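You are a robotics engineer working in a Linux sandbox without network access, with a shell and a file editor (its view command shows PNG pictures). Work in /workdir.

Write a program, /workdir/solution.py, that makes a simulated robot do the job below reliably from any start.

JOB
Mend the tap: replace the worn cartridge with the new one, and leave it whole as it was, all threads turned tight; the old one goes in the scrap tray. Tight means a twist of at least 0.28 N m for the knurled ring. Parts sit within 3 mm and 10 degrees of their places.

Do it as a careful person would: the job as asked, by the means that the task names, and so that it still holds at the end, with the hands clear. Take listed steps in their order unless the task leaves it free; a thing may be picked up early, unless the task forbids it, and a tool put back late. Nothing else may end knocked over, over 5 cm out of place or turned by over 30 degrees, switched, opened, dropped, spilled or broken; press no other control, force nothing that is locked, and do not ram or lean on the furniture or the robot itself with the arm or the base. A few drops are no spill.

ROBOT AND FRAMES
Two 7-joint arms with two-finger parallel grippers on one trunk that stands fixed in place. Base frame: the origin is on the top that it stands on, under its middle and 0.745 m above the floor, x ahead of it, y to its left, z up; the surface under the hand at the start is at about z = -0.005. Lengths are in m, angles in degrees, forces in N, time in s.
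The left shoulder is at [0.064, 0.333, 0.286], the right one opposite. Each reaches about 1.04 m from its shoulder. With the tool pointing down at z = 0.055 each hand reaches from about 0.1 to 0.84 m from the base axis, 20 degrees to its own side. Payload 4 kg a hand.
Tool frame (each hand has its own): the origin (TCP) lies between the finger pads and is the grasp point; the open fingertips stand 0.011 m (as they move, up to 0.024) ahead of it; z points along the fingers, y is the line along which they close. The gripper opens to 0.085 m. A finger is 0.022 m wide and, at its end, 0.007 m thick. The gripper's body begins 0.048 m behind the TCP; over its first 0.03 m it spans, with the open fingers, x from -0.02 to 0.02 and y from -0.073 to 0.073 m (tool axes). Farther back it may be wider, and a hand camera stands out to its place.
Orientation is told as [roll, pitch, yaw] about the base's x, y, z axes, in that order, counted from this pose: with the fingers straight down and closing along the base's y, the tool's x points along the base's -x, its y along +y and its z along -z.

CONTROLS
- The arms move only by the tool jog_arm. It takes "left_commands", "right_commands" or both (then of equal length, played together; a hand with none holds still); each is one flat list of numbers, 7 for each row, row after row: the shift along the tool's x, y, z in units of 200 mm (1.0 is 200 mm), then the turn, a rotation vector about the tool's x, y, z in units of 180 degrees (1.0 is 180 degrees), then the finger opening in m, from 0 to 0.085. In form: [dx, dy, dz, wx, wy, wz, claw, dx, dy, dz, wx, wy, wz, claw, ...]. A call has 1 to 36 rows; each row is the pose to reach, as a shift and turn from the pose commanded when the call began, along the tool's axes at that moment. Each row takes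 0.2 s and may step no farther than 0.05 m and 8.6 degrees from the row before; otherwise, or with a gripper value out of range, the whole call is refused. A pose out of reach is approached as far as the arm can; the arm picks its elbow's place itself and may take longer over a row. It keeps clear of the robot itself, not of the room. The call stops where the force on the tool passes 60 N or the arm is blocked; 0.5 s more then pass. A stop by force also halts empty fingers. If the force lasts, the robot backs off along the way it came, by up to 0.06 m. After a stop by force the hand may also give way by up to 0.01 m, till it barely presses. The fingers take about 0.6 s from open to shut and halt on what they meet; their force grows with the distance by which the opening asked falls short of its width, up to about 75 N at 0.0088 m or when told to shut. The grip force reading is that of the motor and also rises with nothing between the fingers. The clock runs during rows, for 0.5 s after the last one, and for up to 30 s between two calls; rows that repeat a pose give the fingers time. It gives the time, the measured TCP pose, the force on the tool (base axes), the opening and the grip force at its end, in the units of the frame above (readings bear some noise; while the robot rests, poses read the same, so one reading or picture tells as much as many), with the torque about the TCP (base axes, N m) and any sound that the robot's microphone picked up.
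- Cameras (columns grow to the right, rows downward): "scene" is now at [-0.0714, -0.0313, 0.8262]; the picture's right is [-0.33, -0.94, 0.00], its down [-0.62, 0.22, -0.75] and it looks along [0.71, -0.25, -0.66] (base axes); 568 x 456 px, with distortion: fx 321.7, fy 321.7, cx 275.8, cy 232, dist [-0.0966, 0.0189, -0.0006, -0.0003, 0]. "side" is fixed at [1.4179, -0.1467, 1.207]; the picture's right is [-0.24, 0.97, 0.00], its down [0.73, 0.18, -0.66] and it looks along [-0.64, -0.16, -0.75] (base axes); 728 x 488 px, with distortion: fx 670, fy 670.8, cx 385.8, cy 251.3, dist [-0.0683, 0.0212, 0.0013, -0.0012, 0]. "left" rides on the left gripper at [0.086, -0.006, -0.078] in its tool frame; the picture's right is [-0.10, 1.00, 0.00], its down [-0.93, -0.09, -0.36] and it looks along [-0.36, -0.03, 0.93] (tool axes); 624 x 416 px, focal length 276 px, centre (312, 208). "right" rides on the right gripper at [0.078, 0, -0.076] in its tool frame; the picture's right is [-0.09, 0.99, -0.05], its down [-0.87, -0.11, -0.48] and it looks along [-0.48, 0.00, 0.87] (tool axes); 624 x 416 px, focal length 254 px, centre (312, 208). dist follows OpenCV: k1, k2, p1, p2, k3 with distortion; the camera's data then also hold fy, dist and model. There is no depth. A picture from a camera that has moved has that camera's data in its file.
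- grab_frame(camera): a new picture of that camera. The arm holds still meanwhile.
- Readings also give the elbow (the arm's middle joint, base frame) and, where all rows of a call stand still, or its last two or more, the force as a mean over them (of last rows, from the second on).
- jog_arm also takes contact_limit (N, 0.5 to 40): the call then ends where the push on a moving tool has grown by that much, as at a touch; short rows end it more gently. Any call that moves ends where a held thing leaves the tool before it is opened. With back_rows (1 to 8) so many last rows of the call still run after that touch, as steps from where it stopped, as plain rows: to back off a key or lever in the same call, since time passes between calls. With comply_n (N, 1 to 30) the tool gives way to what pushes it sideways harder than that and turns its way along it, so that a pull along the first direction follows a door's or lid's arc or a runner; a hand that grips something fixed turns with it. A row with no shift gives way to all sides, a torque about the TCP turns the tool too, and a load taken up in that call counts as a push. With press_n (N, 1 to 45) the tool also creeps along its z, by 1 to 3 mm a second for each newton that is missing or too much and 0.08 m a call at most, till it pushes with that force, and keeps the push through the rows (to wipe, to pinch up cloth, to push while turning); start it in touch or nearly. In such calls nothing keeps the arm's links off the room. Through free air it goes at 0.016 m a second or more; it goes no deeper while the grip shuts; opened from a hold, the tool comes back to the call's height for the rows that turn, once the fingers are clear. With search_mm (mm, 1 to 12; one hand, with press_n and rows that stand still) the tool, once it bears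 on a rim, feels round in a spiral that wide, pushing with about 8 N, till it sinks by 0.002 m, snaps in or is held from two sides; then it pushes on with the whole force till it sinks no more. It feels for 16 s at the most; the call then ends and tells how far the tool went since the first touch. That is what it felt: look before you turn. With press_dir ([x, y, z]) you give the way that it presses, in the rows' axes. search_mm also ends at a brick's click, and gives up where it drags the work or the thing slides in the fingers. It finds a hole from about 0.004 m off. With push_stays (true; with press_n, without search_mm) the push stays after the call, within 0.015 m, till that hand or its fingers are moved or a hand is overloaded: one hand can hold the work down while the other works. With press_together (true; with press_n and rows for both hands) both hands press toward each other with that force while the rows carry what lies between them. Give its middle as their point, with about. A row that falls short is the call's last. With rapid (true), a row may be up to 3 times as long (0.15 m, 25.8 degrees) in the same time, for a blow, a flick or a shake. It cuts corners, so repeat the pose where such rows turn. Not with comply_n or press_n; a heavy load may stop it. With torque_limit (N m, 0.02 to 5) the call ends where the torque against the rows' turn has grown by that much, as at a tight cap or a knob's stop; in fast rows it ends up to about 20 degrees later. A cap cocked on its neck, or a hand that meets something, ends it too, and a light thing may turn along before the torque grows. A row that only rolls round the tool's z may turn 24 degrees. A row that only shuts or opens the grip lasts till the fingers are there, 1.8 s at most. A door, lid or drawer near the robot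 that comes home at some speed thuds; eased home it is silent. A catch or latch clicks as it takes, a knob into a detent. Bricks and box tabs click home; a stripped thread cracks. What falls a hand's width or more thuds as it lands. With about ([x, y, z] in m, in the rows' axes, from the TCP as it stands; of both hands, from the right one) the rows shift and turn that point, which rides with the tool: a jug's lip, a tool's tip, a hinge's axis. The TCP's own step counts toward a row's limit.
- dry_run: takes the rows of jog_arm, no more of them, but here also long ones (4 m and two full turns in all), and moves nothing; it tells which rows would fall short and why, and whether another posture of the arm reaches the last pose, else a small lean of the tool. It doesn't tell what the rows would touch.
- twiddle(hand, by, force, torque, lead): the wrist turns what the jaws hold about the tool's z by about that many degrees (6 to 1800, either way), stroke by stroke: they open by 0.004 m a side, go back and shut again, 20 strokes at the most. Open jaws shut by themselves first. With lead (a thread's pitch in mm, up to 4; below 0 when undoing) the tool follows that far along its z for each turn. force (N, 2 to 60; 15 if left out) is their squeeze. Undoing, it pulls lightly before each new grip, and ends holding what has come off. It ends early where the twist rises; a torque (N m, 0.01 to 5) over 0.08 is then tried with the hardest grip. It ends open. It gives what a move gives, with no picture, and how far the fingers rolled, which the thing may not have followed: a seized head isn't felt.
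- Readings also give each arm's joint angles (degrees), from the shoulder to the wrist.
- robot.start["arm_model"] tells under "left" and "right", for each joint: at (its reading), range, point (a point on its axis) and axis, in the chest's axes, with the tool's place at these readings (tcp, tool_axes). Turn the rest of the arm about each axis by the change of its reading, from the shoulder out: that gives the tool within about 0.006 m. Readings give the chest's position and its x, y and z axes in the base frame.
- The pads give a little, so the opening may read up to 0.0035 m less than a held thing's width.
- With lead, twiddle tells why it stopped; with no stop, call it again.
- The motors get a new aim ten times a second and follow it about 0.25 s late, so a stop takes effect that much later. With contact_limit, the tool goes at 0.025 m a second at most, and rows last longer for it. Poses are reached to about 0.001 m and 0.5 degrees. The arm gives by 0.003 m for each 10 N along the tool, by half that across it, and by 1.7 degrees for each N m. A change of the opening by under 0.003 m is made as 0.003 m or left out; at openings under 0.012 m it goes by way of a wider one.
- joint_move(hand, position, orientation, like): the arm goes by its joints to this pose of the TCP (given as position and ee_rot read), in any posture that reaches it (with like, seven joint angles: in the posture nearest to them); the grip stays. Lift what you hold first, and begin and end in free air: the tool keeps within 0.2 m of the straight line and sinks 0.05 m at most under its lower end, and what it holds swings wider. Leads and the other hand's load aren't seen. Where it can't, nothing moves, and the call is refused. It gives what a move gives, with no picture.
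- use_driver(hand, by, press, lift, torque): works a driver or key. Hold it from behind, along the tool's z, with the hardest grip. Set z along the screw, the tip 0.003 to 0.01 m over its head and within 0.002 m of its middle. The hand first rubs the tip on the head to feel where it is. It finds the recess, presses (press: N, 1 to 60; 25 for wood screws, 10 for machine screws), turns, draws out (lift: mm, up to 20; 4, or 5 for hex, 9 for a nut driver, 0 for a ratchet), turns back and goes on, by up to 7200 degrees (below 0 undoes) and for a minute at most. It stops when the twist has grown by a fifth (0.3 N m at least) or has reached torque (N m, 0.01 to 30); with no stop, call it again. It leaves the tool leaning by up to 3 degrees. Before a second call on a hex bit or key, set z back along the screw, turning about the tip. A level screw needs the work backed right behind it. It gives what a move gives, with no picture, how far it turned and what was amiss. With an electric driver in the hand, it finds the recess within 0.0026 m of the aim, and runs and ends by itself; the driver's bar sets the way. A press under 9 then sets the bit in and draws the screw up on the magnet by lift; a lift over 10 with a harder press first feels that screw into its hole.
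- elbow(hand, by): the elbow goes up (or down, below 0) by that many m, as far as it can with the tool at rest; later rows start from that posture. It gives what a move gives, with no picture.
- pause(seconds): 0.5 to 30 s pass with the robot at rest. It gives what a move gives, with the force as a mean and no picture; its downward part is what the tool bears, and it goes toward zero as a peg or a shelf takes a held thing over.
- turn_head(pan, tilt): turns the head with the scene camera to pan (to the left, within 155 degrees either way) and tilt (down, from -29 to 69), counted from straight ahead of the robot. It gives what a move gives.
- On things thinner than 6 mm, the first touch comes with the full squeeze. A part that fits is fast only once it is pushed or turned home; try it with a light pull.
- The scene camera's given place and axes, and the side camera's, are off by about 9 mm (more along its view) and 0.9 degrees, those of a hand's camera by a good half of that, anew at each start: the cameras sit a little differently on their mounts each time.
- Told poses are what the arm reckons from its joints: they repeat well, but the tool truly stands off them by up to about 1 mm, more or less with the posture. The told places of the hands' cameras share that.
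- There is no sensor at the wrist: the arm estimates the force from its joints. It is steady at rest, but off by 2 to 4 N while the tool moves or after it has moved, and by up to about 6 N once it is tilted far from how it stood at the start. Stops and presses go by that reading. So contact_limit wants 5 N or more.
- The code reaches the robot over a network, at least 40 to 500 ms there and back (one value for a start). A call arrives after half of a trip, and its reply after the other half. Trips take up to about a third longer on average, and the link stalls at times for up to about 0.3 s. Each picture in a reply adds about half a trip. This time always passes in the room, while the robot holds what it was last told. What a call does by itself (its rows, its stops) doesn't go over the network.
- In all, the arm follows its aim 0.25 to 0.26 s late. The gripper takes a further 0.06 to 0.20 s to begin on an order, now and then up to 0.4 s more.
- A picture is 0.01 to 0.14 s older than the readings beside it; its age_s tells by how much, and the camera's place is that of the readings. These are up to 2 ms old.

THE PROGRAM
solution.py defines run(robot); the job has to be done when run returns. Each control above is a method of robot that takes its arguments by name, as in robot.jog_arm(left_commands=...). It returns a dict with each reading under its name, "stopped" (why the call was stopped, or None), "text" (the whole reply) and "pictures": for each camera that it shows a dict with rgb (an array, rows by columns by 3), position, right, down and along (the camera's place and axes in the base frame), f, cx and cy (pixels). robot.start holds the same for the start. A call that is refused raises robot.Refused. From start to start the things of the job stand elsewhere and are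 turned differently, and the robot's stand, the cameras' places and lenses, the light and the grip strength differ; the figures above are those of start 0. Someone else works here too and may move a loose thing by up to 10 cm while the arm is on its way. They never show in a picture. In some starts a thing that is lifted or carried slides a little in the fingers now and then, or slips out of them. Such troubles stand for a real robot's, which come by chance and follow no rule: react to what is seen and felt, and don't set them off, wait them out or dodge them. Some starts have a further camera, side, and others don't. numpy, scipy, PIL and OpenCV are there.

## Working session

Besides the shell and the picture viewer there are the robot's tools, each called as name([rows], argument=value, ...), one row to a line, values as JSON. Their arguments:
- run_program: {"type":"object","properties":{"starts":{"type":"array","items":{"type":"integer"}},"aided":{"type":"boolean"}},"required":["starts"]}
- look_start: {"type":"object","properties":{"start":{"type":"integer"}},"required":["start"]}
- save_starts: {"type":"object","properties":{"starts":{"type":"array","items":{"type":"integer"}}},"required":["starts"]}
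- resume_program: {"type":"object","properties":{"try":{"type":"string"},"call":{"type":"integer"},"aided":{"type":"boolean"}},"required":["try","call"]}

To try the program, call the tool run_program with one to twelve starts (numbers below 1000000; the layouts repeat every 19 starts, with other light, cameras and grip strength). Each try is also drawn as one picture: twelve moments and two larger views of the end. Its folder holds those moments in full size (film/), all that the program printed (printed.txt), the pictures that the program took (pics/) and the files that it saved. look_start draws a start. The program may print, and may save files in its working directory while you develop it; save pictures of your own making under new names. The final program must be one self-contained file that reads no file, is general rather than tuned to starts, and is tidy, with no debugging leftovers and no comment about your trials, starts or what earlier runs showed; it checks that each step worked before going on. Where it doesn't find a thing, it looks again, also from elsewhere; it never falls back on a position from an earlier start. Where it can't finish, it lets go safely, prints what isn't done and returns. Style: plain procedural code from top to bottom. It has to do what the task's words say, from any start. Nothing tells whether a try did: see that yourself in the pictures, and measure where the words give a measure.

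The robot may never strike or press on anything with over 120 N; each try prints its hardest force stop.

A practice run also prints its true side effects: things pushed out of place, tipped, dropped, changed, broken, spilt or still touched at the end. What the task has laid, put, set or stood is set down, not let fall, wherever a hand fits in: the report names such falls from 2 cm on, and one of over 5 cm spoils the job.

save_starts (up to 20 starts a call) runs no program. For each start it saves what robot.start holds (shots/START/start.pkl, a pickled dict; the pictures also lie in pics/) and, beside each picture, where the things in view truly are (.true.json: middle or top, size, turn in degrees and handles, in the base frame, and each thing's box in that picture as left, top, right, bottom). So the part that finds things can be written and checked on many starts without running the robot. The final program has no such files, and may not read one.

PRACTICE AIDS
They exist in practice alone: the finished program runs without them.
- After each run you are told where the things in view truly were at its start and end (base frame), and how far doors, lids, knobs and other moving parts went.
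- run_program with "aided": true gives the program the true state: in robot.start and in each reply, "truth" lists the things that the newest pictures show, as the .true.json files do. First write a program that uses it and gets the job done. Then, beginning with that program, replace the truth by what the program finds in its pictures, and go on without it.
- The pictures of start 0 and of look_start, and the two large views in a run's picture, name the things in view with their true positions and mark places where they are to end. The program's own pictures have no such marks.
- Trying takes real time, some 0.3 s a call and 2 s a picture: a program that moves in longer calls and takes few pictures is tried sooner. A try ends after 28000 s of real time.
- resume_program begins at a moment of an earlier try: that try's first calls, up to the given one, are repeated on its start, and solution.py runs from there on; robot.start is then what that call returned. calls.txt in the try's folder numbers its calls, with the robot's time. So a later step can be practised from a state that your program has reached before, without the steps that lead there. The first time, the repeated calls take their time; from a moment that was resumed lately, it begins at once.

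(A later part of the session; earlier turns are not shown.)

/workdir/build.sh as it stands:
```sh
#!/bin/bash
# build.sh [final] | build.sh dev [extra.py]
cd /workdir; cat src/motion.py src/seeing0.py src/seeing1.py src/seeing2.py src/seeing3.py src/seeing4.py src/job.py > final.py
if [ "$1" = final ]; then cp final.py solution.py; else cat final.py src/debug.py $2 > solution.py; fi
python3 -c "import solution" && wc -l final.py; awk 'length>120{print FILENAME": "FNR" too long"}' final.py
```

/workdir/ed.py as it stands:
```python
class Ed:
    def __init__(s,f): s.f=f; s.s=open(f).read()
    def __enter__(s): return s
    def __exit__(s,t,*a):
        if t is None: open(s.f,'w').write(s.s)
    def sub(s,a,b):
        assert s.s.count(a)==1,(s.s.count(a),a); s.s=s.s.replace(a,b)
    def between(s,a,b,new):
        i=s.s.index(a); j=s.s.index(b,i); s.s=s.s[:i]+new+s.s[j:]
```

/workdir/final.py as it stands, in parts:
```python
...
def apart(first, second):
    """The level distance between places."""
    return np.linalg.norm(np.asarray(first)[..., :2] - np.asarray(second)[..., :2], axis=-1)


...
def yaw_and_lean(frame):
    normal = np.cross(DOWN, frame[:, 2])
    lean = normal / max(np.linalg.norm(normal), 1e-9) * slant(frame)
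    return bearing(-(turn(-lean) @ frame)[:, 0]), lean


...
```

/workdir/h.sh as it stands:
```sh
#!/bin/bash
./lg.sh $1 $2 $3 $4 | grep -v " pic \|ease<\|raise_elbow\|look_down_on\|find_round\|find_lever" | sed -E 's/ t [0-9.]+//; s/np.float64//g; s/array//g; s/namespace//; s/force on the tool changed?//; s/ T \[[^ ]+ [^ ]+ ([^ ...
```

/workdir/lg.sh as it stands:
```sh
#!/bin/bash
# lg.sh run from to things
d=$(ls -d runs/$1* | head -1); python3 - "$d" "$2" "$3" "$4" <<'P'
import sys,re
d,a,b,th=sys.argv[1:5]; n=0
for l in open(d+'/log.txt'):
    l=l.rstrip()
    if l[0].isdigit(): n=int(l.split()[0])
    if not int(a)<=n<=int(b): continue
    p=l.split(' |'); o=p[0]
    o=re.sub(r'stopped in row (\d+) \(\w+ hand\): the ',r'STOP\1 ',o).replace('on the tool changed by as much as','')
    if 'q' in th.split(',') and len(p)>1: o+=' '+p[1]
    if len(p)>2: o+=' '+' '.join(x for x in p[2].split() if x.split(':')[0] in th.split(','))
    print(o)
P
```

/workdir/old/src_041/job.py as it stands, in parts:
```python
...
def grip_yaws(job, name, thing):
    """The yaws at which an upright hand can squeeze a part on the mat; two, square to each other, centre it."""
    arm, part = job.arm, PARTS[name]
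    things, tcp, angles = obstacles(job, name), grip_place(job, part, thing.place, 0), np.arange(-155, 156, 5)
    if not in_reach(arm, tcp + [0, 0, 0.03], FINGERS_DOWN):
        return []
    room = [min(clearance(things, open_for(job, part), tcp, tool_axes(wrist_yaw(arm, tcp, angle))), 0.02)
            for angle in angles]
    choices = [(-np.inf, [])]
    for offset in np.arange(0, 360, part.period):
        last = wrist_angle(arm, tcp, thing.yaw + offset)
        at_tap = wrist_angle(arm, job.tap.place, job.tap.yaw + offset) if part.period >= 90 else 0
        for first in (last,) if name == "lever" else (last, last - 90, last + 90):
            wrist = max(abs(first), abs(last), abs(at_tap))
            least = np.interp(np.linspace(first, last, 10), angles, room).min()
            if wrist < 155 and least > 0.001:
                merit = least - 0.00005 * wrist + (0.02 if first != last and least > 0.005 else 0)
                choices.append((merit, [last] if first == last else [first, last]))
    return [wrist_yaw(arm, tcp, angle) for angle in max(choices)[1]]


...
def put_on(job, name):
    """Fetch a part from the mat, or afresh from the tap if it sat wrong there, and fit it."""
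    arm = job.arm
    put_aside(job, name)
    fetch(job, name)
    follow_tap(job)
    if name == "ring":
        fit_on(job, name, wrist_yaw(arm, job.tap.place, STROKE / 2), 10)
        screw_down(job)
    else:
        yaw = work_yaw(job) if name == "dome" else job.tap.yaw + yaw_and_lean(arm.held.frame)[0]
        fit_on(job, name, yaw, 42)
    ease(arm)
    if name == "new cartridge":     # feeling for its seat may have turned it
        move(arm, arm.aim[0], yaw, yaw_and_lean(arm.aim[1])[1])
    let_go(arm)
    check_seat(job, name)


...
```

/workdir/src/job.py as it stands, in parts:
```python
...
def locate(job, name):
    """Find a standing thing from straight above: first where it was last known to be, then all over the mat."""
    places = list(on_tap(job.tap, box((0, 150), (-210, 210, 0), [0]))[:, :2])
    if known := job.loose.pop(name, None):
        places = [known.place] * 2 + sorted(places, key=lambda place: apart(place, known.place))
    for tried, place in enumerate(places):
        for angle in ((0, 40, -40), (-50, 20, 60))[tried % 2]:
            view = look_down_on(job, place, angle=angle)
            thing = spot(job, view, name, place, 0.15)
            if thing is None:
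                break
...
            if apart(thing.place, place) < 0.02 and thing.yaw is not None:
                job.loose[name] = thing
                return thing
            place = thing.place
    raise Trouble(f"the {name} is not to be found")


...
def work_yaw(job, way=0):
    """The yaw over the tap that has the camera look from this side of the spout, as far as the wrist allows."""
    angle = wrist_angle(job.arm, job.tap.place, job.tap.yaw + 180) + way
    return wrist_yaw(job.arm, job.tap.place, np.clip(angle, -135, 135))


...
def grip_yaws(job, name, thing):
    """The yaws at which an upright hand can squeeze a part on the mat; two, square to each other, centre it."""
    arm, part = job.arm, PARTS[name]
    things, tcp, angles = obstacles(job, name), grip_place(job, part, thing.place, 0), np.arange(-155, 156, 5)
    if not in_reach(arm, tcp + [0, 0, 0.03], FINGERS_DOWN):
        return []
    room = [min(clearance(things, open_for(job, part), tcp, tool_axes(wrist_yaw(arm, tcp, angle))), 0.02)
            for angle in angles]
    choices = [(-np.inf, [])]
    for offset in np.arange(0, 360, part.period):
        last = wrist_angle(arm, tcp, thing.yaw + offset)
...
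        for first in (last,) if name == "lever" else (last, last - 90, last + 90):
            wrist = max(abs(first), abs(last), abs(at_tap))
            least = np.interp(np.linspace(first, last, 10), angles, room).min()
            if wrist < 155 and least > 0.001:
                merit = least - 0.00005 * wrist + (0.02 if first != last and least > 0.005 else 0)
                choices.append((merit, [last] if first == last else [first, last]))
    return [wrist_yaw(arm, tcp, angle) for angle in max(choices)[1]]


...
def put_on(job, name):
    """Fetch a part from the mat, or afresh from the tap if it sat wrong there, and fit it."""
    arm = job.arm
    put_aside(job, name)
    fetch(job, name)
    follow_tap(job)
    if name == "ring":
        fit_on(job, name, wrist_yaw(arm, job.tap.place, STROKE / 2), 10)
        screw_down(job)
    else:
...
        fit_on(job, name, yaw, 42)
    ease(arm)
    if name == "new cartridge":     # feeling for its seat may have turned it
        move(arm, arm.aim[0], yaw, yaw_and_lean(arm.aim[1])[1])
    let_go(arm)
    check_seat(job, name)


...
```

```bash
cd /workdir && sed -n 405,584p src/job.py; ./h.sh 042_start141 62 72 chro,mixe
```

```text
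# ---------------------------------------------------------------- parts that have fallen

def examine(job, name, place, views, known):
    """Look at a place from all round, and tell how surely the part lies there, with its middle and its axes."""
    way, views = outward(job.arm, place), list(views)
    for offset in (0.13 * heading(way + 90), 0.1 * heading(way), 0.13 * heading(way - 90), 0):
        with suppress(Trouble):
            views.append(without(job, look_down_on(job, place + offset), known))
    score, middle, axes = find_pose(views, name, place, job.tap)
    if name != "new cartridge":     # the others were on the tap at first: what showed here then is something else
        before = [softened(view, 0.5) for view in job.first_views]
        score -= max(pose_scores(before, name, middle[None], axes[None], job.tap)[0] + 0.05, 0)
    return score * has_colour(views, name, middle, axes, job.tap.scale), middle, axes


def find_fallen(job, name):
    """Look all over and around the mat for a part that lies anyhow, and tell its middle and its axes."""
    rise(job)
    job.arm.opening = WIDE
    for other in sorted(set(job.loose) - {"worn cartridge"}):       # it may have knocked them aside
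        with suppress(Trouble):
            locate(job, other)
    follow_tap(job)
    known = slab_lines(job.tap) + [points for item in job.loose.items() for points in outline(job, *item)]
    views = [without(job, look_down_on(job, place, 0.36, (0, 0, -70, 70)[job.attempt % 4]), known)
             for place in on_tap(job.tap, box([110], (-180, 0, 180), [0]))]
    fits = []
    for rank, place in enumerate(likely_places(views, job.first_views, job.tap, job.mat)):
        score, middle, axes = examine(job, name, place, views, known)
        fits.append((score * 0.9 ** rank, middle, axes))
        if fits[-1][0] > (0.13 if job.attempt < 2 else 0.18):
            break
    score, middle, axes = max(fits, key=MERIT)
    if score < 0.085:
        raise Trouble(f"the {name} is not to be found")
    return middle, axes


def grasps(tap, name, pitches, depths):
    """Ways to hold a part: coming at these angles from its top, with the fingertips so many mm past its waist."""
    waists = [(across, [0, 0, z], turn([0, 0, a])) for z, across in PARTS[name].waists for a in range(0, 360, 15)]
    if name == "lever":
        waists += [(20, handle_points([62], [0], [0])[0], turn([0, 0, a])) for a in (0, 180)]
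    body = body_points(tap, name, np.zeros(3), np.eye(3))
    for (across, waist, axes), pitch, depth in product(waists, pitches, depths):
        opening, frame = across * tap.scale / 1000, axes @ turn([0, pitch, 0]) @ FINGERS_DOWN
        place = (waist - middle_of(name)) * tap.scale / 1000 + frame[:, 2] * (depth / 1000 - tip_length(opening))
        if all(clearance(body, opening + more, place, frame) > 0 for more in (0.002, PLAY)):
            yield SimpleNamespace(name=name, width=opening, place=place, frame=frame, depth=depth)


def best_grasps(job, name, middle, axes):
    """The best ways to take a part in this pose, with their merits: roomy, deep, steep, and best from its top."""
    ground = body_points(job.tap, name, middle, axes)[:, 2].min()
    things, choices = obstacles(job, above=ground - job.tap.floor + 0.003), []
    for grasp in grasps(job.tap, name, range(0, 360, 15), (9, 5, 1.5)):
        place, frame = hand_pose(grasp, middle, axes)
        if slant(frame) < 50 and all(in_reach(job.arm, place - back * frame[:, 2], frame) for back in (0, 0.06)):
            low = max(ground + 0.0012 - place[2] - (hand_points(grasp.width) @ frame[2]).min(), 0)
            merit = 0.0003 * grasp.depth - 0.0001 * slant(frame) + 0.005 * (slant(grasp.frame) < 35) - 3 * low
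            merit -= 0.005 * sum(np.linalg.norm(twist_between(frame, failed)) < 40 for failed in job.failed_ways)
            choices.append((merit + access(job, things, grasp, middle, axes), grasp))
    kinds = {(grasp.width, grasp.depth, round(slant(grasp.frame))): (merit, grasp)
             for merit, grasp in sorted(choices, key=MERIT) if merit > -0.015}
    if not kinds:
        raise Trouble(f"the hand can't get at the {name}")
    return sorted(kinds.values(), key=MERIT, reverse=True)[:16]


def take(arm, grasp, place):
    """Go gently along the fingers to a place, and shut them on a part."""
    way = arm.aim[1][:, 2]
    blocked = creep(arm, way, place) and way @ (place - position(arm)) > 0.004
    slide(arm, way * (way @ (position(arm) - arm.aim[0])), 0.005)
    if blocked or abs(grip(arm, SHUT) - grasp.width) > 0.004:
        grip(arm, grasp.width + PLAY)
        slide(arm, -0.06 * way, 0.015)
        raise Trouble(f"the fingers missed the {grasp.name}")
    arm.held = altered(grasp, width=width(arm))


def pick_up(job, grasp, middle, axes):
    """Come down gently on a part in this pose and lift it. If that fails, the next try prefers another way."""
    arm = job.arm
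    place, frame = hand_pose(grasp, middle, axes)
    back, (yaw, lean) = place - 0.06 * frame[:, 2], yaw_and_lean(frame)
    high = at(back, headroom(job, back))
    job.failed_ways.append(frame)
    travel(job, high, yaw, lean_to_reach(arm, high, lean=lean))
    arm.opening = grasp.width + PLAY
    move(arm, back, yaw, lean, contact_limit=15)
    move_exactly(arm, back, yaw, lean)
    take(arm, grasp, place)
    job.failed_ways.clear()
    slide(arm, back - place, 0.006)


def meeting_axes(giver, first, second):
    """How a part is turned as it changes hands: the two lean alike toward each other, across the chest."""
    ways = [first.frame[:, 2], second.frame[:, 2]]
    half = np.degrees(np.arccos(np.clip(ways[0] @ ways[1], -1, 1))) / 2
    wanted = [turn([-side * half, 0, 0]) @ DOWN for side in (giver.side, -giver.side)]
    cameras = first.frame[:, 0] + 1.1 * second.frame[:, 0]
    return Rotation.align_vectors(wanted + [[1, 0, 0]], ways + [cameras], [1, 1, 0.005])[0].as_matrix()


def hands_gap(giver, first, second):
    """The least room between two hands that come to and leave these grasps; below 0 if the wrists can't do it."""
    if first.frame[:, 2] @ second.frame[:, 2] > 0.3:
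        return -1
    ahead = meeting_axes(giver, first, second)[0]
    gap = 0.01 if min(ahead @ first.frame[:, 0], ahead @ second.frame[:, 0]) > -0.4 else -1
    for still, moving in ((first, second), (second, first)):
        points = still.place + hand_points(still.width) @ still.frame.T
        for more, back in ((0, 0), (PLAY, 0), (PLAY, 0.025)):
            if gap > 0:
                place = moving.place - back * moving.frame[:, 2]
                gap = min(gap, clearance(points, moving.width + more, place, moving.frame))
    return gap


def plan_relay(job, first):
    """Grasps by which the other hand and then this one take a part over so that it ends held from its top.

    They are told after the room that they leave the hands. There are none where none are needed or none will do.
    """
    if slant(first.frame) < 35:
        return (0.01,)
    seconds = [(hands_gap(job.arm, first, second), second)
               for second in grasps(job.tap, first.name, range(90, 271, 15), [6])]
    seconds = sorted(seconds, key=MERIT, reverse=True)[:40]
    plans = [(min(gap, hands_gap(job.helper, second, third)), second, third)
             for (gap, second), third in product(seconds, grasps(job.tap, first.name, [0], [5])) if gap > 0]
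    return max([(-0.02,)] + [plan for plan in plans if plan[0] > 0.001], key=MERIT)


def hand_over(giver, taker, grasp):
    """Pass a part from hand to hand, high in front of the chest."""
    axes = meeting_axes(giver, giver.held, grasp)
    stages = (giver, giver.held, 0.1), (taker, grasp, 0.1), (giver, giver.held, 0), (taker, grasp, 0.06)
    for arm, wish, back in stages:
        place, frame = hand_pose(wish, MEETING, axes)
        taker.opening = grasp.width + PLAY
        move_exactly(arm, place - back * frame[:, 2], *yaw_and_lean(frame))
    take(taker, grasp, place)
    let_go(giver, 0.1)
    slide(taker, -0.1 * frame[:, 2], 0.015)


def turn_over(job, second, third):
    """Pass the held part to the other hand and back. If it is left in that hand, that sets it down."""
    arm, helper = job.arm, job.helper
    rise(job)
    swing(arm, 0)
    try:
        swing(helper, 0)
        hand_over(arm, helper, second)
        hand_over(helper, arm, third)
    finally:
        for each in (arm, helper):
            with suppress(Trouble):
                move(each, high_place(each, 0), 180, UPRIGHT)
        if helper.held:
            with suppress(Trouble):
                swing(arm, 90 * arm.side)
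                swing(helper, outward(helper, job.tap.place))
                park(altered(job, arm=helper))
        swing(helper, 90 * helper.side)
        swing(arm, outward(arm, job.tap.place))


def stand_up(job, name, middle, axes):
    """Take a part that lies anyhow, turn it over if need be, and stand it in a good place."""
    plans = [(merit, grasp, *plan_relay(job, grasp)) for merit, grasp in best_grasps(job, name, middle, axes)]
    _, grasp, _, *relay = max(plans, key=lambda plan: plan[0] + min(plan[2], 0.006))
    pick_up(job, grasp, middle, axes)
    if relay:
        turn_over(job, *relay)
    park(job)

62 slide<creep<touch_down [444.1 -81.1 143.1] [0.1 -0.1 80.8] F [-1.3 -0.7 -0.6] T0.07 w 61.5   chro:444,-80,130/81/0 mixe:478,-86,63/81/0
63 move<move_exactly<squeeze [444.2 -81.2 143.3] [0.1 -0.1 80.8] F [-1.1 -0.7 -0.4] T0.06 w 61.5   chro:444,-80,130/81/0 mixe:478,-86,63/81/0
64 grip<squeeze<take_off [444.2 -81.1 143.4] [0.1 -0.1 80.8] F [-1.3 -0.8 -0.3] T0.06 w 47.3   chro:444,-80,130/81/0 mixe:478,-86,63/81/0
65 slide<pull<lift_lightly [442.7 -81.6 143.6] [0.1 -0.1 80.8] F [-3.8 -1.9 -0.8] T0.06 w 47.3 STOP6   chro:443,-80,130/81/0 mixe:477,-86,63/81/0
67 slide<pull<lift_lightly [442.6 -80.7 144.0] [0.4 -0.2 80.8] F [-3.1 -1.6 -7.8] T0.02 w 47.3 STOP7   chro:442,-80,130/81/0 mixe:476,-85,63/81/0
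69 slide<pull<lift_lightly [444.0 -80.6 148.9] [0.8 -0.1 80.8] F [-1.3 -2.1 -13.8] T-0.11 w 47.3   chro:444,-79,135/81/1 mixe:477,-85,68/81/1
70 slide<lift_lightly<draw_out [443.2 -80.8 144.1] [0.3 -0.1 80.8] F [-2.9 -2.5 -7.0] T0.08 w 47.3   chro:443,-80,130/81/0 mixe:477,-85,63/81/0
71 slide<swing<hold_tap_down [59.9 780.0 449.7] [0.1 -0.2 -90.0] F [-0.8 0.2 0.7] T-0.14 w 0.0   chro:443,-79,130/81/0 mixe:477,-85,63/81/0
72 swing<hold_tap_down<draw_out [371.7 654.4 449.7] [-0.1 0.2 -133.6] F [-1.8 0.6 0.2] T-0.08 w 0.0   chro:443,-79,130/81/0 mixe:477,-85,63/81/0
```

```bash
cd /workdir && grep -n "lift_lightly" src/*.py | wc -l && grep -n 'known.yaw\|work_yaw(job) if name' src/job.py; cat > tmp/p2.py <<'E'
import sys; sys.path.insert(0,'.')
from ed import Ed
with Ed('src/job.py') as e:
    e.sub('''            if apart(thing.place, place) < 0.02 and thing.yaw is not None:
''','''            if known and name == "dome":        # it looks the same all round, so its turn is remembered
                thing.yaw = known.yaw
            if apart(thing.place, place) < 0.02 and thing.yaw is not None:
''')
    e.sub('job.tap.yaw + offset) if part.period >= 90 else 0','job.tap.yaw + offset) if name != "ring" else 0')
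    e.sub('yaw = work_yaw(job) if name == "dome" else job.tap.yaw + yaw_and_lean(arm.held.frame)[0]','yaw = job.tap.yaw + yaw_and_lean(arm.held.frame)[0]')
E
python3 tmp/p2.py && ./build.sh dev && diff old/src_041/job.py src/job.py
```

```text
4
870:        yaw = work_yaw(job) if name == "dome" else job.tap.yaw + yaw_and_lean(arm.held.frame)[0]
1925 final.py
100a101,102
>             if known and name == "dome":        # it looks the same all round, so its turn is remembered
>                 thing.yaw = known.yaw
277c279
<         at_tap = wrist_angle(arm, job.tap.place, job.tap.yaw + offset) if part.period >= 90 else 0
---
>         at_tap = wrist_angle(arm, job.tap.place, job.tap.yaw + offset) if name != "ring" else 0
643c645
<     if not pull(job.arm, clear, 11):
---
>     if not lift_lightly(job.arm, clear):
690c692
<             return pull(arm, before + PARTS["ring"].travel / 1000, 11)
---
>             return lift_lightly(arm, before + PARTS["ring"].travel / 1000)
870c872
<         yaw = work_yaw(job) if name == "dome" else job.tap.yaw + yaw_and_lean(arm.held.frame)[0]
---
>         yaw = job.tap.yaw + yaw_and_lean(arm.held.frame)[0]
902c904
<     if arm.held and pull(arm, min(arm.aim[0][2] + 0.045, job.tap.floor + CLEAR_OF_TAP), 11):
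---
>     if arm.held and lift_lightly(arm, min(arm.aim[0][2] + 0.045, job.tap.floor + CLEAR_OF_TAP)):
```

run_program(starts=[157,158,159,160,161,162,163,164,165,166,167,168], aided=true)

```text
start 157: the program ran to its end; ended at 888 s after 527 calls; force stops 0; side effects: none; picture: runs/043_start157/film.png
truly, at the start (base frame, m): new cartridge middle [0.603, 0.009, 0.032], turned 114.0 degrees; chrome dome middle [0.506, -0.113, 0.121], turned 78.0 degrees; tap lever middle [0.537, -0.12, 0.147], turned 78.0 degrees; scrap tray top [0.515, 0.108, 0.0], turned -75.0 degrees; mixer tap middle [0.54, -0.121, 0.054], turned 78.0 degrees; tap leaflet middle [0.232, 0.046, 0.127], turned 68.0 degrees; tap repair board middle [0.547, -0.139, -0.007], turned 76.0 degrees; scrap tray middle [0.515, 0.108, 0.007], turned -75.0 degrees
truly, at the end (base frame, m): new cartridge middle [0.51, -0.113, 0.11], turned 78.0 degrees; chrome dome middle [0.508, -0.113, 0.121], turned 78.0 degrees; tap lever middle [0.54, -0.12, 0.147], turned 78.0 degrees; worn cartridge middle [0.514, 0.109, 0.036], turned -138.0 degrees; scrap tray top [0.516, 0.108, 0.0], turned -75.0 degrees; mixer tap middle [0.542, -0.121, 0.054], turned 78.0 degrees; tap repair board middle [0.548, -0.139, -0.007], turned 76.0 degrees; scrap tray middle [0.516, 0.108, 0.007], turned -75.0 degrees; tap leaflet middle [0.232, 0.046, 0.127], turned 68.0 degrees
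The tap is mended, and the worn cartridge is in the tray. [527]

start 158: the program ran to its end; ended at 799 s after 479 calls; force stops 0; side effects: none; picture: runs/043_start158/film.png
truly, at the start (base frame, m): new cartridge middle [0.664, -0.264, 0.041], turned 91.0 degrees; chrome dome middle [0.414, -0.356, 0.132], turned 45.0 degrees; tap lever middle [0.438, -0.379, 0.16], turned 45.0 degrees; scrap tray top [0.589, -0.134, 0.008], turned 139.0 degrees; tap leaflet middle [0.258, -0.067, 0.125], turned 62.0 degrees; mixer tap middle [0.439, -0.381, 0.063], turned 45.0 degrees
truly, at the end (base frame, m): new cartridge middle [0.415, -0.358, 0.122], turned 46.0 degrees; chrome dome middle [0.414, -0.357, 0.132], turned 46.0 degrees; tap lever middle [0.437, -0.381, 0.16], turned 44.0 degrees; worn cartridge middle [0.591, -0.132, 0.045], turned -159.0 degrees; scrap tray top [0.589, -0.135, 0.008], turned 139.0 degrees; mixer tap middle [0.439, -0.382, 0.063], turned 45.0 degrees; tap repair board middle [0.454, -0.367, 0.0], turned 44.0 degrees; tap leaflet middle [0.258, -0.067, 0.125], turned 62.0 degrees; scrap tray middle [0.589, -0.135, 0.015], turned 139.0 degrees
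The tap is mended, and the worn cartridge is in the tray. [479]

start 159: the program ran to its end; ended at 928 s after 553 calls; force stops 0; side effects: none; picture: runs/043_start159/film.png
truly, at the start (base frame, m): new cartridge middle [0.417, 0.47, 0.041], turned 71.0 degrees; chrome dome middle [0.405, 0.245, 0.125], turned 123.0 degrees; tap lever middle [0.43, 0.262, 0.15], turned 123.0 degrees; scrap tray top [0.223, 0.402, 0.01], turned -120.0 degrees; tap leaflet middle [0.264, 0.022, 0.128], turned 130.0 degrees; mixer tap middle [0.432, 0.263, 0.061], turned 123.0 degrees; tap repair board middle [0.463, 0.262, 0.003], turned 132.0 degrees
truly, at the end (base frame, m): new cartridge middle [0.408, 0.245, 0.115], turned 123.0 degrees; chrome dome middle [0.406, 0.244, 0.125], turned 123.0 degrees; tap lever middle [0.432, 0.261, 0.15], turned 123.0 degrees; worn cartridge middle [0.217, 0.398, 0.044], turned 25.0 degrees; scrap tray top [0.224, 0.402, 0.01], turned -120.0 degrees; mixer tap middle [0.434, 0.263, 0.061], turned 123.0 degrees; tap repair board middle [0.465, 0.262, 0.003], turned 132.0 degrees; scrap tray middle [0.224, 0.402, 0.017], turned -120.0 degrees; tap leaflet middle [0.264, 0.022, 0.128], turned 130.0 degrees
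The tap is mended, and the worn cartridge is in the tray. [553]

start 160: the program ran to its end; ended at 809 s after 466 calls; force stops 0; side effects: none; picture: runs/043_start160/film.png
truly, at the start (base frame, m): new cartridge middle [0.68, 0.117, 0.042], turned 131.0 degrees; chrome dome middle [0.446, -0.078, 0.13], turned 80.0 degrees; tap lever middle [0.478, -0.083, 0.156], turned 80.0 degrees; scrap tray top [0.538, 0.115, 0.01], turned -120.0 degrees; mixer tap middle [0.48, -0.083, 0.063], turned 80.0 degrees; tap leaflet middle [0.193, 0.039, 0.131], turned 83.0 degrees; tap repair board middle [0.508, -0.079, 0.003], turned 79.0 degrees
truly, at the end (base frame, m): new cartridge middle [0.448, -0.079, 0.12], turned 83.0 degrees; chrome dome middle [0.447, -0.079, 0.13], turned 86.0 degrees; tap lever middle [0.478, -0.082, 0.156], turned 85.0 degrees; worn cartridge middle [0.538, 0.117, 0.046], turned -136.0 degrees; scrap tray top [0.538, 0.115, 0.01], turned -120.0 degrees; mixer tap middle [0.481, -0.083, 0.063], turned 84.0 degrees; tap repair board middle [0.51, -0.079, 0.003], turned 79.0 degrees; tap leaflet middle [0.193, 0.039, 0.131], turned 83.0 degrees; scrap tray middle [0.538, 0.115, 0.017], turned -120.0 degrees
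The tap is mended, and the worn cartridge is in the tray. [466]

start 161: the program ran to its end; ended at 834 s after 510 calls; force stops 0; side effects: none; picture: runs/043_start161/film.png
truly, at the start (base frame, m): new cartridge middle [0.621, -0.219, 0.035], turned 168.0 degrees; chrome dome middle [0.423, -0.25, 0.124], turned 41.0 degrees; tap lever middle [0.444, -0.274, 0.15], turned 41.0 degrees; scrap tray top [0.539, -0.024, 0.003], turned -149.0 degrees; mixer tap middle [0.445, -0.276, 0.056], turned 41.0 degrees; tap repair board middle [0.459, -0.292, -0.004], turned 52.0 degrees; tap leaflet middle [0.205, -0.072, 0.124], turned 62.0 degrees
truly, at the end (base frame, m): new cartridge middle [0.425, -0.252, 0.113], turned 42.0 degrees; chrome dome middle [0.424, -0.251, 0.124], turned 35.0 degrees; tap lever middle [0.445, -0.275, 0.15], turned 41.0 degrees; worn cartridge middle [0.54, -0.022, 0.039], turned -166.0 degrees; scrap tray top [0.54, -0.025, 0.003], turned -149.0 degrees; mixer tap middle [0.447, -0.277, 0.056], turned 41.0 degrees; tap repair board middle [0.46, -0.292, -0.004], turned 52.0 degrees; tap leaflet middle [0.205, -0.072, 0.124], turned 62.0 degrees; scrap tray middle [0.54, -0.025, 0.01], turned -149.0 degrees
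The tap is mended, and the worn cartridge is in the tray. [510]

start 162: the program ran to its end; ended at 933 s after 483 calls; force stops 0; side effects: none; picture: runs/043_start162/film.png
truly, at the start (base frame, m): new cartridge middle [0.713, 0.048, 0.035], turned -65.0 degrees; chrome dome middle [0.497, -0.096, 0.121], turned 70.0 degrees; tap lever middle [0.526, -0.106, 0.147], turned 70.0 degrees; scrap tray top [0.597, 0.095, 0.004], turned -83.0 degrees; mixer tap middle [0.529, -0.107, 0.056], turned 70.0 degrees; tap leaflet middle [0.231, -0.022, 0.117], turned 79.0 degrees; tap repair board middle [0.553, -0.134, -0.003], turned 76.0 degrees
truly, at the end (base frame, m): new cartridge middle [0.496, -0.099, 0.111], turned 69.0 degrees; chrome dome middle [0.494, -0.099, 0.121], turned 69.0 degrees; tap lever middle [0.524, -0.11, 0.147], turned 69.0 degrees; worn cartridge middle [0.597, 0.098, 0.039], turned -144.0 degrees; scrap tray top [0.598, 0.095, 0.004], turned -83.0 degrees; mixer tap middle [0.526, -0.111, 0.056], turned 69.0 degrees; tap repair board middle [0.554, -0.134, -0.003], turned 76.0 degrees; tap leaflet middle [0.231, -0.022, 0.117], turned 79.0 degrees; scrap tray middle [0.598, 0.095, 0.011], turned -83.0 degrees
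The tap is mended, and the worn cartridge is in the tray. [483]

start 163: the program ran to its end; ended at 770 s after 469 calls; force stops 0; side effects: none; picture: runs/043_start163/film.png
truly, at the start (base frame, m): new cartridge middle [0.626, -0.351, 0.037], turned 28.0 degrees; chrome dome middle [0.353, -0.412, 0.129], turned 46.0 degrees; tap lever middle [0.377, -0.435, 0.157], turned 46.0 degrees; scrap tray top [0.515, -0.238, 0.004], turned 47.0 degrees; mixer tap middle [0.379, -0.437, 0.059], turned 46.0 degrees; tap repair board middle [0.395, -0.47, -0.003], turned 37.0 degrees; tap leaflet middle [0.283, -0.109, 0.129], turned 42.0 degrees
truly, at the end (base frame, m): new cartridge middle [0.354, -0.413, 0.119], turned 46.0 degrees; chrome dome middle [0.353, -0.412, 0.129], turned 46.0 degrees; tap lever middle [0.377, -0.436, 0.157], turned 45.0 degrees; worn cartridge middle [0.516, -0.236, 0.041], turned -170.0 degrees; scrap tray top [0.515, -0.239, 0.004], turned 47.0 degrees; mixer tap middle [0.379, -0.437, 0.059], turned 46.0 degrees; tap repair board middle [0.396, -0.471, -0.003], turned 37.0 degrees; scrap tray middle [0.515, -0.239, 0.011], turned 47.0 degrees; tap leaflet middle [0.283, -0.109, 0.129], turned 42.0 degrees
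The tap is mended, and the worn cartridge is in the tray. [469]

start 164: the program ran to its end; ended at 866 s after 532 calls; force stops 0; side effects: none; picture: runs/043_start164/film.png
truly, at the start (base frame, m): new cartridge middle [0.62, 0.225, 0.043], turned 19.0 degrees; chrome dome middle [0.542, 0.034, 0.134], turned 94.0 degrees; tap lever middle [0.575, 0.037, 0.162], turned 94.0 degrees; scrap tray top [0.484, 0.226, 0.01], turned -172.0 degrees; tap leaflet middle [0.246, 0.025, 0.136], turned 97.0 degrees; scrap tray middle [0.484, 0.226, 0.017], turned -172.0 degrees; mixer tap middle [0.577, 0.037, 0.065], turned 94.0 degrees
truly, at the end (base frame, m): new cartridge middle [0.546, 0.034, 0.124], turned 94.0 degrees; chrome dome middle [0.544, 0.034, 0.134], turned 94.0 degrees; tap lever middle [0.577, 0.037, 0.162], turned 95.0 degrees; worn cartridge middle [0.484, 0.224, 0.047], turned -14.0 degrees; scrap tray top [0.485, 0.226, 0.01], turned -172.0 degrees; mixer tap middle [0.58, 0.037, 0.065], turned 94.0 degrees; tap repair board middle [0.589, 0.038, 0.003], turned 94.0 degrees; scrap tray middle [0.485, 0.226, 0.017], turned -172.0 degrees; tap leaflet middle [0.246, 0.025, 0.136], turned 97.0 degrees
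The tap is mended, and the worn cartridge is in the tray. [532]

start 165: the program ran to its end; ended at 755 s after 452 calls; force stops 0; side effects: none; picture: runs/043_start165/film.png
truly, at the start (base frame, m): new cartridge middle [0.574, -0.083, 0.039], turned -48.0 degrees; chrome dome middle [0.45, -0.254, 0.122], turned 57.0 degrees; tap lever middle [0.475, -0.27, 0.147], turned 57.0 degrees; scrap tray top [0.71, -0.075, 0.01], turned -13.0 degrees; tap leaflet middle [0.252, -0.028, 0.124], turned 66.0 degrees; mixer tap middle [0.477, -0.271, 0.059], turned 57.0 degrees; tap repair board middle [0.497, -0.278, 0.003], turned 53.0 degrees
truly, at the end (base frame, m): new cartridge middle [0.453, -0.255, 0.112], turned 57.0 degrees; chrome dome middle [0.452, -0.254, 0.122], turned 57.0 degrees; tap lever middle [0.477, -0.271, 0.147], turned 57.0 degrees; worn cartridge middle [0.712, -0.074, 0.043], turned -160.0 degrees; scrap tray top [0.711, -0.075, 0.01], turned -13.0 degrees; mixer tap middle [0.479, -0.272, 0.059], turned 57.0 degrees; tap repair board middle [0.499, -0.279, 0.003], turned 53.0 degrees; tap leaflet middle [0.252, -0.028, 0.124], turned 66.0 degrees; scrap tray middle [0.711, -0.075, 0.017], turned -13.0 degrees
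The tap is mended, and the worn cartridge is in the tray. [452]

start 166: the program ran to its end; ended at 906 s after 497 calls; force stops 0; side effects: none; picture: runs/043_start166/film.png
truly, at the start (base frame, m): new cartridge middle [0.609, 0.098, 0.035], turned 101.0 degrees; chrome dome middle [0.496, -0.106, 0.118], turned 70.0 degrees; tap lever middle [0.524, -0.116, 0.143], turned 70.0 degrees; scrap tray top [0.506, 0.113, 0.006], turned -41.0 degrees; scrap tray middle [0.506, 0.113, 0.012], turned -41.0 degrees; tap leaflet middle [0.224, -0.014, 0.129], turned 74.0 degrees; mixer tap middle [0.527, -0.117, 0.055], turned 70.0 degrees
truly, at the end (base frame, m): new cartridge middle [0.497, -0.106, 0.109], turned 70.0 degrees; chrome dome middle [0.496, -0.106, 0.118], turned 70.0 degrees; tap lever middle [0.524, -0.116, 0.143], turned 70.0 degrees; worn cartridge middle [0.506, 0.115, 0.039], turned -139.0 degrees; scrap tray top [0.507, 0.113, 0.006], turned -41.0 degrees; mixer tap middle [0.526, -0.117, 0.055], turned 70.0 degrees; tap repair board middle [0.532, -0.144, -0.001], turned 77.0 degrees; tap leaflet middle [0.224, -0.014, 0.129], turned 74.0 degrees; scrap tray middle [0.507, 0.113, 0.012], turned -41.0 degrees
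The tap is mended, and the worn cartridge is in the tray. [497]

start 167: the program ran to its end; ended at 514 s after 279 calls; force stops 0; side effects: none; picture: runs/043_start167/film.png
truly, at the start (base frame, m): new cartridge middle [0.676, -0.037, 0.038], turned -154.0 degrees; chrome dome middle [0.457, -0.248, 0.122], turned 63.0 degrees; tap lever middle [0.484, -0.261, 0.147], turned 63.0 degrees; scrap tray top [0.583, -0.004, 0.009], turned 168.0 degrees; tap leaflet middle [0.286, 0.033, 0.124], turned 51.0 degrees; mixer tap middle [0.486, -0.263, 0.058], turned 63.0 degrees; tap repair board middle [0.492, -0.255, 0.001], turned 51.0 degrees
truly, at the end (base frame, m): new cartridge middle [0.676, -0.037, 0.038], turned -154.0 degrees; knurled ring middle [0.383, -0.498, 0.013], turned 69.0 degrees; chrome dome middle [0.558, -0.117, 0.014], turned -159.0 degrees; tap lever middle [0.437, -0.423, 0.018], turned 63.0 degrees; worn cartridge middle [0.455, -0.244, 0.14], turned 62.0 degrees; scrap tray top [0.583, -0.004, 0.009], turned 168.0 degrees; mixer tap middle [0.486, -0.263, 0.058], turned 63.0 degrees; tap repair board middle [0.493, -0.256, 0.001], turned 51.0 degrees; scrap tray middle [0.583, -0.004, 0.015], turned 168.0 degrees; tap leaflet middle [0.286, 0.033, 0.124], turned 51.0 degrees
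Trying to put the worn cartridge in the tray: the worn cartridge slipped. [217]
Trying to put the worn cartridge in the tray: the fingers came down on something. [228]
Trying to put the worn cartridge in the tray: the fingers came down on something. [240]
Trying to put the worn cartridge in the tray: the fingers came down on something. [252]
Trying to put the worn cartridge in the tray: the fingers came down on something. [264]
Trying to put the worn cartridge in the tray: the fingers came down on something. [276]
Not done: put the worn cartridge in the tray; put the new cartridge in; screw the ring tight; put the dome on; put the lever on; check the whole tap. [279]

start 168: the program ran to its end; ended at 876 s after 500 calls; force stops 0; side effects: none; picture: runs/043_start168/film.png
truly, at the start (base frame, m): new cartridge middle [0.343, 0.23, 0.038], turned 81.0 degrees; chrome dome middle [0.437, 0.253, 0.129], turned 117.0 degrees; tap lever middle [0.466, 0.268, 0.157], turned 117.0 degrees; scrap tray top [0.336, 0.45, 0.005], turned 19.0 degrees; tap leaflet middle [0.212, 0.058, 0.131], turned 115.0 degrees; scrap tray middle [0.336, 0.45, 0.012], turned 19.0 degrees; mixer tap middle [0.469, 0.269, 0.06], turned 117.0 degrees; tap repair board middle [0.477, 0.255, -0.002], turned 126.0 degrees
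truly, at the end (base frame, m): new cartridge middle [0.44, 0.254, 0.119], turned 117.0 degrees; chrome dome middle [0.438, 0.253, 0.129], turned 117.0 degrees; tap lever middle [0.468, 0.268, 0.157], turned 117.0 degrees; worn cartridge middle [0.337, 0.449, 0.042], turned 21.0 degrees; scrap tray top [0.337, 0.45, 0.005], turned 19.0 degrees; mixer tap middle [0.47, 0.27, 0.06], turned 117.0 degrees; tap repair board middle [0.479, 0.256, -0.002], turned 126.0 degrees; scrap tray middle [0.337, 0.45, 0.012], turned 19.0 degrees; tap leaflet middle [0.212, 0.058, 0.131], turned 115.0 degrees
The tap is mended, and the worn cartridge is in the tray. [500]
```

```bash
cd /workdir && ./h.sh 043_start167 180 242 worn,mixe 200
```

```text
180 grip<unscrew<take_off [456.8 -248.1 137.9] [0.1 0.0 103.6] F [-1.2 -1.6 2.4] T-0.03 w 38.9   worn:458,-249,112/63/0 mixe:486,-263,58/63/0
181 roll<unscrew<take_off [456.7 -247.6 138.9] [0.0 -0.1 -80.5] F [-2.1 -1.0 1.8] T-0.05 w 38.9   worn:458,-249,112/63/0 mixe:486,-263,58/63/0
182 slide<lifts_off<unscrew [456.7 -247.7 138.9] [0.0 -0.1 -80.5] F [-0.6 -0.1 -9.4] T-0.01 w 38.9   worn:458,-249,112/63/0 mixe:486,-263,58/63/0
185 grip<turn_back<unscrew [457.1 -247.7 139.2] [0.1 -0.1 -80.5] F [1.0 -1.5 1.1] T-0.02 w 51.5   worn:458,-249,112/63/0 mixe:486,-263,58/63/0
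186 roll<turn_back<unscrew [457.3 -247.4 138.8] [0.0 -0.1 103.6] F [-0.6 0.5 0.6] T-0.06 w 51.5   worn:458,-249,112/63/0 mixe:486,-263,58/63/0
187 move<turn_back<unscrew [457.6 -247.8 138.0] [0.0 0.0 103.7] F [-0.4 -0.3 0.9] T-0.05 w 51.5   worn:458,-249,112/63/0 mixe:486,-263,58/63/0
188 grip<unscrew<take_off [456.8 -248.0 137.9] [0.1 -0.1 103.7] F [-2.1 -0.2 1.4] T-0.08 w 38.5   worn:458,-249,112/63/0 mixe:486,-263,58/63/0
189 roll<unscrew<take_off [457.1 -248.0 138.2] [0.3 0.0 -80.2] F [-0.3 -1.4 -0.3] T-0.13 w 38.5   worn:458,-249,112/63/0 mixe:486,-263,58/63/0
190 slide<lifts_off<unscrew [457.0 -247.9 142.6] [0.3 0.0 -80.4] F [1.7 -0.8 -2.0] T-0.13 w 38.5   worn:458,-249,112/63/0 mixe:486,-263,58/63/0
191 slide<pull<lift_lightly [457.0 -247.9 150.7] [0.3 0.0 -80.4] F [2.0 -0.1 -2.0] T-0.17 w 38.5   worn:458,-249,112/63/0 mixe:486,-263,58/63/0
192 slide<pull<lift_lightly [457.2 -247.9 161.8] [0.3 0.0 -80.4] F [1.6 -0.5 -2.4] T-0.25 w 38.5   worn:458,-249,112/63/0 mixe:486,-263,58/63/0
## free_place ('ring', ([ 0.383 , -0.4972]))
193 move<rise<travel [457.8 -248.1 230.7] [0.2 0.0 -80.4] F [-0.7 -0.6 0.1] T-0.28 w 38.5   worn:458,-249,112/63/0 mixe:486,-263,58/63/0
194 move<travel<hover [382.7 -497.6 229.2] [0.0 0.2 152.7] F [0.8 0.1 -0.8] T-0.1 w 38.5   worn:458,-249,112/63/0 mixe:486,-263,58/63/0
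195 move<set_down<park [382.5 -497.0 51.6] [0.0 0.2 152.7] F [1.1 -1.2 1.0] T-0.07 w 38.5   worn:458,-249,112/63/0 mixe:486,-263,58/63/0
196 slide<creep<touch_down [382.9 -497.3 31.2] [0.0 0.2 152.7] F [0.3 -0.2 2.5] T-0.04 w 38.5 STOP11   worn:458,-249,112/63/0 mixe:486,-263,58/63/0
197 slide<creep<touch_down [383.0 -497.3 31.2] [0.0 0.2 152.7] F [-0.1 0.3 6.8] T-0.04 w 38.5   worn:458,-249,112/63/0 mixe:486,-263,58/63/0
199 grip<let_go<park [383.1 -497.4 31.2] [0.0 0.2 152.7] F [0.5 -0.4 2.0] T-0.03 w 52.6   worn:458,-249,112/63/0 mixe:486,-263,58/63/0
200 slide<let_go<park [382.6 -497.1 71.6] [0.0 0.3 152.7] F [0.5 -1.4 0.1] T-0.2 w 52.6   worn:458,-249,112/63/0 mixe:486,-263,58/63/0
## still_there ('ring', np.True_)
## STAGE put the worn cartridge in the tray 201
202 move<rise<travel [382.5 -497.2 229.5] [0.0 0.3 152.7] F [0.2 -1.9 -0.4] T-0.15 w 52.6   mixe:486,-263,58/63/0
## spot ('tray', (place=([ 0.5844, -0.0038]), yaw=77.4711, sides=([0.0898, 0.1204])))
205 move<travel<hover [457.6 -248.0 229.3] [-0.1 0.0 152.8] F [0.1 -0.6 -0.2] T-0.03 w 52.6   worn:458,-249,112/63/0 mixe:486,-263,58/63/0
## track_slab (place=([ 0.4565, -0.2483]), yaw=(-26.8383), floor=(0.0046), scale=(0.9304))
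207 move<take_off<scrap [457.3 -247.4 229.8] [-0.1 -0.3 62.9] F [0.1 -0.9 -1.0] T-0.11 w 36.4   worn:458,-249,112/63/0 mixe:486,-263,58/63/0
208 move<come_over<take_off [456.2 -247.9 184.7] [0.1 -0.1 63.1] F [2.0 -1.0 0.2] T-0.02 w 36.4   worn:458,-249,112/63/0 mixe:486,-263,58/63/0
209 slide<creep<touch_down [456.2 -247.8 139.5] [0.1 -0.1 63.1] F [0.5 -2.5 1.3] T-0.01 w 36.4   worn:458,-249,112/63/0 mixe:486,-263,58/63/0
210 move<move_exactly<squeeze [456.1 -247.7 139.4] [0.1 -0.2 63.1] F [0.4 -2.3 1.3] T0.02 w 36.4   worn:458,-249,112/63/0 mixe:486,-263,58/63/0
211 move<move_exactly<squeeze [457.2 -248.0 139.4] [-0.1 0.3 63.1] F [-0.2 -2.2 0.9] T0.03 w 36.4   worn:458,-249,112/63/0 mixe:486,-263,58/63/0
212 move<move_exactly<squeeze [456.1 -247.8 139.5] [0.1 -0.2 63.1] F [0.0 -2.0 1.7] T-0.02 w 36.4   worn:458,-249,112/63/0 mixe:486,-263,58/63/0
213 grip<squeeze<take_off [456.4 -247.9 139.6] [0.0 -0.2 63.1] F [0.8 -2.7 3.3] T-0.04 w 22.0   worn:458,-249,112/63/0 mixe:486,-263,58/63/0
214 slide<pull<lift_lightly [456.0 -247.8 145.6] [0.1 -0.2 63.1] F [0.7 -2.4 -4.6] T-0.13 w 22.0   worn:457,-249,118/63/0 mixe:486,-263,58/63/0
215 slide<pull<lift_lightly [455.9 -248.0 180.5] [0.1 -0.1 63.1] F [0.0 -1.0 0.4] T-0.09 w 22.0   worn:457,-249,153/63/0 mixe:486,-263,58/63/0
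216 move<rise<travel [456.0 -248.2 230.4] [0.0 -0.2 63.1] F [-1.1 0.0 0.8] T-0.13 w 0.0 STOP3 held thing left the tool;(M)  worn:455,-245,141/62/10 mixe:486,-263,58/63/0
217 check_hold<move<rise [456.1 -248.3 230.0] [0.1 -0.1 63.1] F [-1.1 -0.1 1.0] T-0.1 w 0.0   worn:455,-245,141/62/10 mixe:486,-263,58/63/0
## PRINT Trying to put the worn cartridge in the tray: the worn cartridge slipped.
219 grip<get_clear [456.1 -248.3 230.0] [0.1 -0.2 63.1] F [-1.2 0.0 0.9] T-0.1 w 11.9   worn:455,-245,141/62/10 mixe:486,-263,58/63/0
## spot ('tray', (place=([ 0.5844, -0.0037]), yaw=77.4711, sides=([0.09  , 0.1202])))
223 move<travel<hover [456.4 -248.2 229.5] [-0.2 0.2 153.1] F [1.0 -1.0 0.0] T-0.06 w 11.9   worn:455,-245,141/62/10 mixe:486,-263,58/63/0
## track_slab (place=([ 0.4569, -0.2482]), yaw=(-26.8588), floor=(0.0046), scale=(0.9304))
225 move<take_off<scrap [456.4 -248.1 229.5] [0.0 0.1 63.3] F [0.6 -2.1 -0.3] T-0.17 w 36.0   worn:455,-245,141/62/10 mixe:486,-263,58/63/0
226 move<come_over<take_off [457.2 -248.0 185.2] [0.1 0.2 63.3] F [0.2 0.3 0.9] T-0.01 w 36.0   worn:455,-245,141/62/10 mixe:486,-263,58/63/0
227 slide<creep<touch_down [456.6 -247.9 156.5] [0.1 0.2 63.3] F [-0.4 -2.2 1.6] T-0.03 w 36.0 STOP15   worn:454,-244,141/62/11 mixe:486,-263,58/63/0
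228 slide<creep<touch_down [456.7 -247.9 156.4] [0.1 0.1 63.3] F [-0.8 -2.4 4.4] T-0.02 w 36.0   worn:454,-244,141/62/11 mixe:486,-263,58/63/0
## PRINT Trying to put the worn cartridge in the tray: the fingers came down on something.
230 grip<get_clear [456.6 -247.8 156.4] [0.1 0.2 63.3] F [0.4 -2.1 0.8] T-0.03 w 47.9   worn:454,-244,141/62/11 mixe:486,-263,58/63/0
231 move<rise<get_clear [456.6 -248.1 230.3] [0.0 0.1 63.3] F [1.4 0.0 0.7] T-0.24 w 47.9   worn:454,-244,141/62/11 mixe:486,-263,58/63/0
## spot ('tray', (place=([ 0.5846, -0.0034]), yaw=77.6609, sides=([0.0899, 0.1206])))
235 move<travel<hover [457.2 -248.2 230.2] [0.0 -0.2 153.0] F [-0.1 0.2 -0.9] T-0.13 w 47.9   worn:454,-244,141/62/11 mixe:486,-263,58/63/0
## track_slab (place=([ 0.4566, -0.2481]), yaw=(-26.8524), floor=(0.0046), scale=(0.9304))
237 move<take_off<scrap [456.9 -247.8 229.6] [-0.2 -0.1 63.0] F [1.3 -1.1 0.4] T-0.06 w 36.0   worn:454,-244,141/62/11 mixe:486,-263,58/63/0
238 move<come_over<take_off [456.5 -247.6 184.6] [-0.1 -0.1 63.2] F [0.6 -2.4 1.5] T-0.03 w 36.0   worn:454,-244,141/62/11 mixe:486,-263,58/63/0
239 slide<creep<touch_down [456.1 -247.1 155.5] [0.0 -0.1 63.2] F [0.8 -0.4 0.9] T-0.16 w 36.0 STOP15   worn:454,-244,141/62/12 mixe:486,-263,58/63/0
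240 slide<creep<touch_down [456.3 -247.2 155.2] [0.0 -0.1 63.2] F [-1.2 -0.6 4.5] T-0.14 w 36.4   worn:454,-244,141/62/12 mixe:486,-263,58/63/0
## PRINT Trying to put the worn cartridge in the tray: the fingers came down on something.
242 grip<get_clear [456.9 -247.6 155.2] [-0.1 -0.1 63.2] F [1.3 -0.8 0.7] T-0.15 w 47.9   worn:454,-244,141/62/12 mixe:486,-263,58/63/0
```

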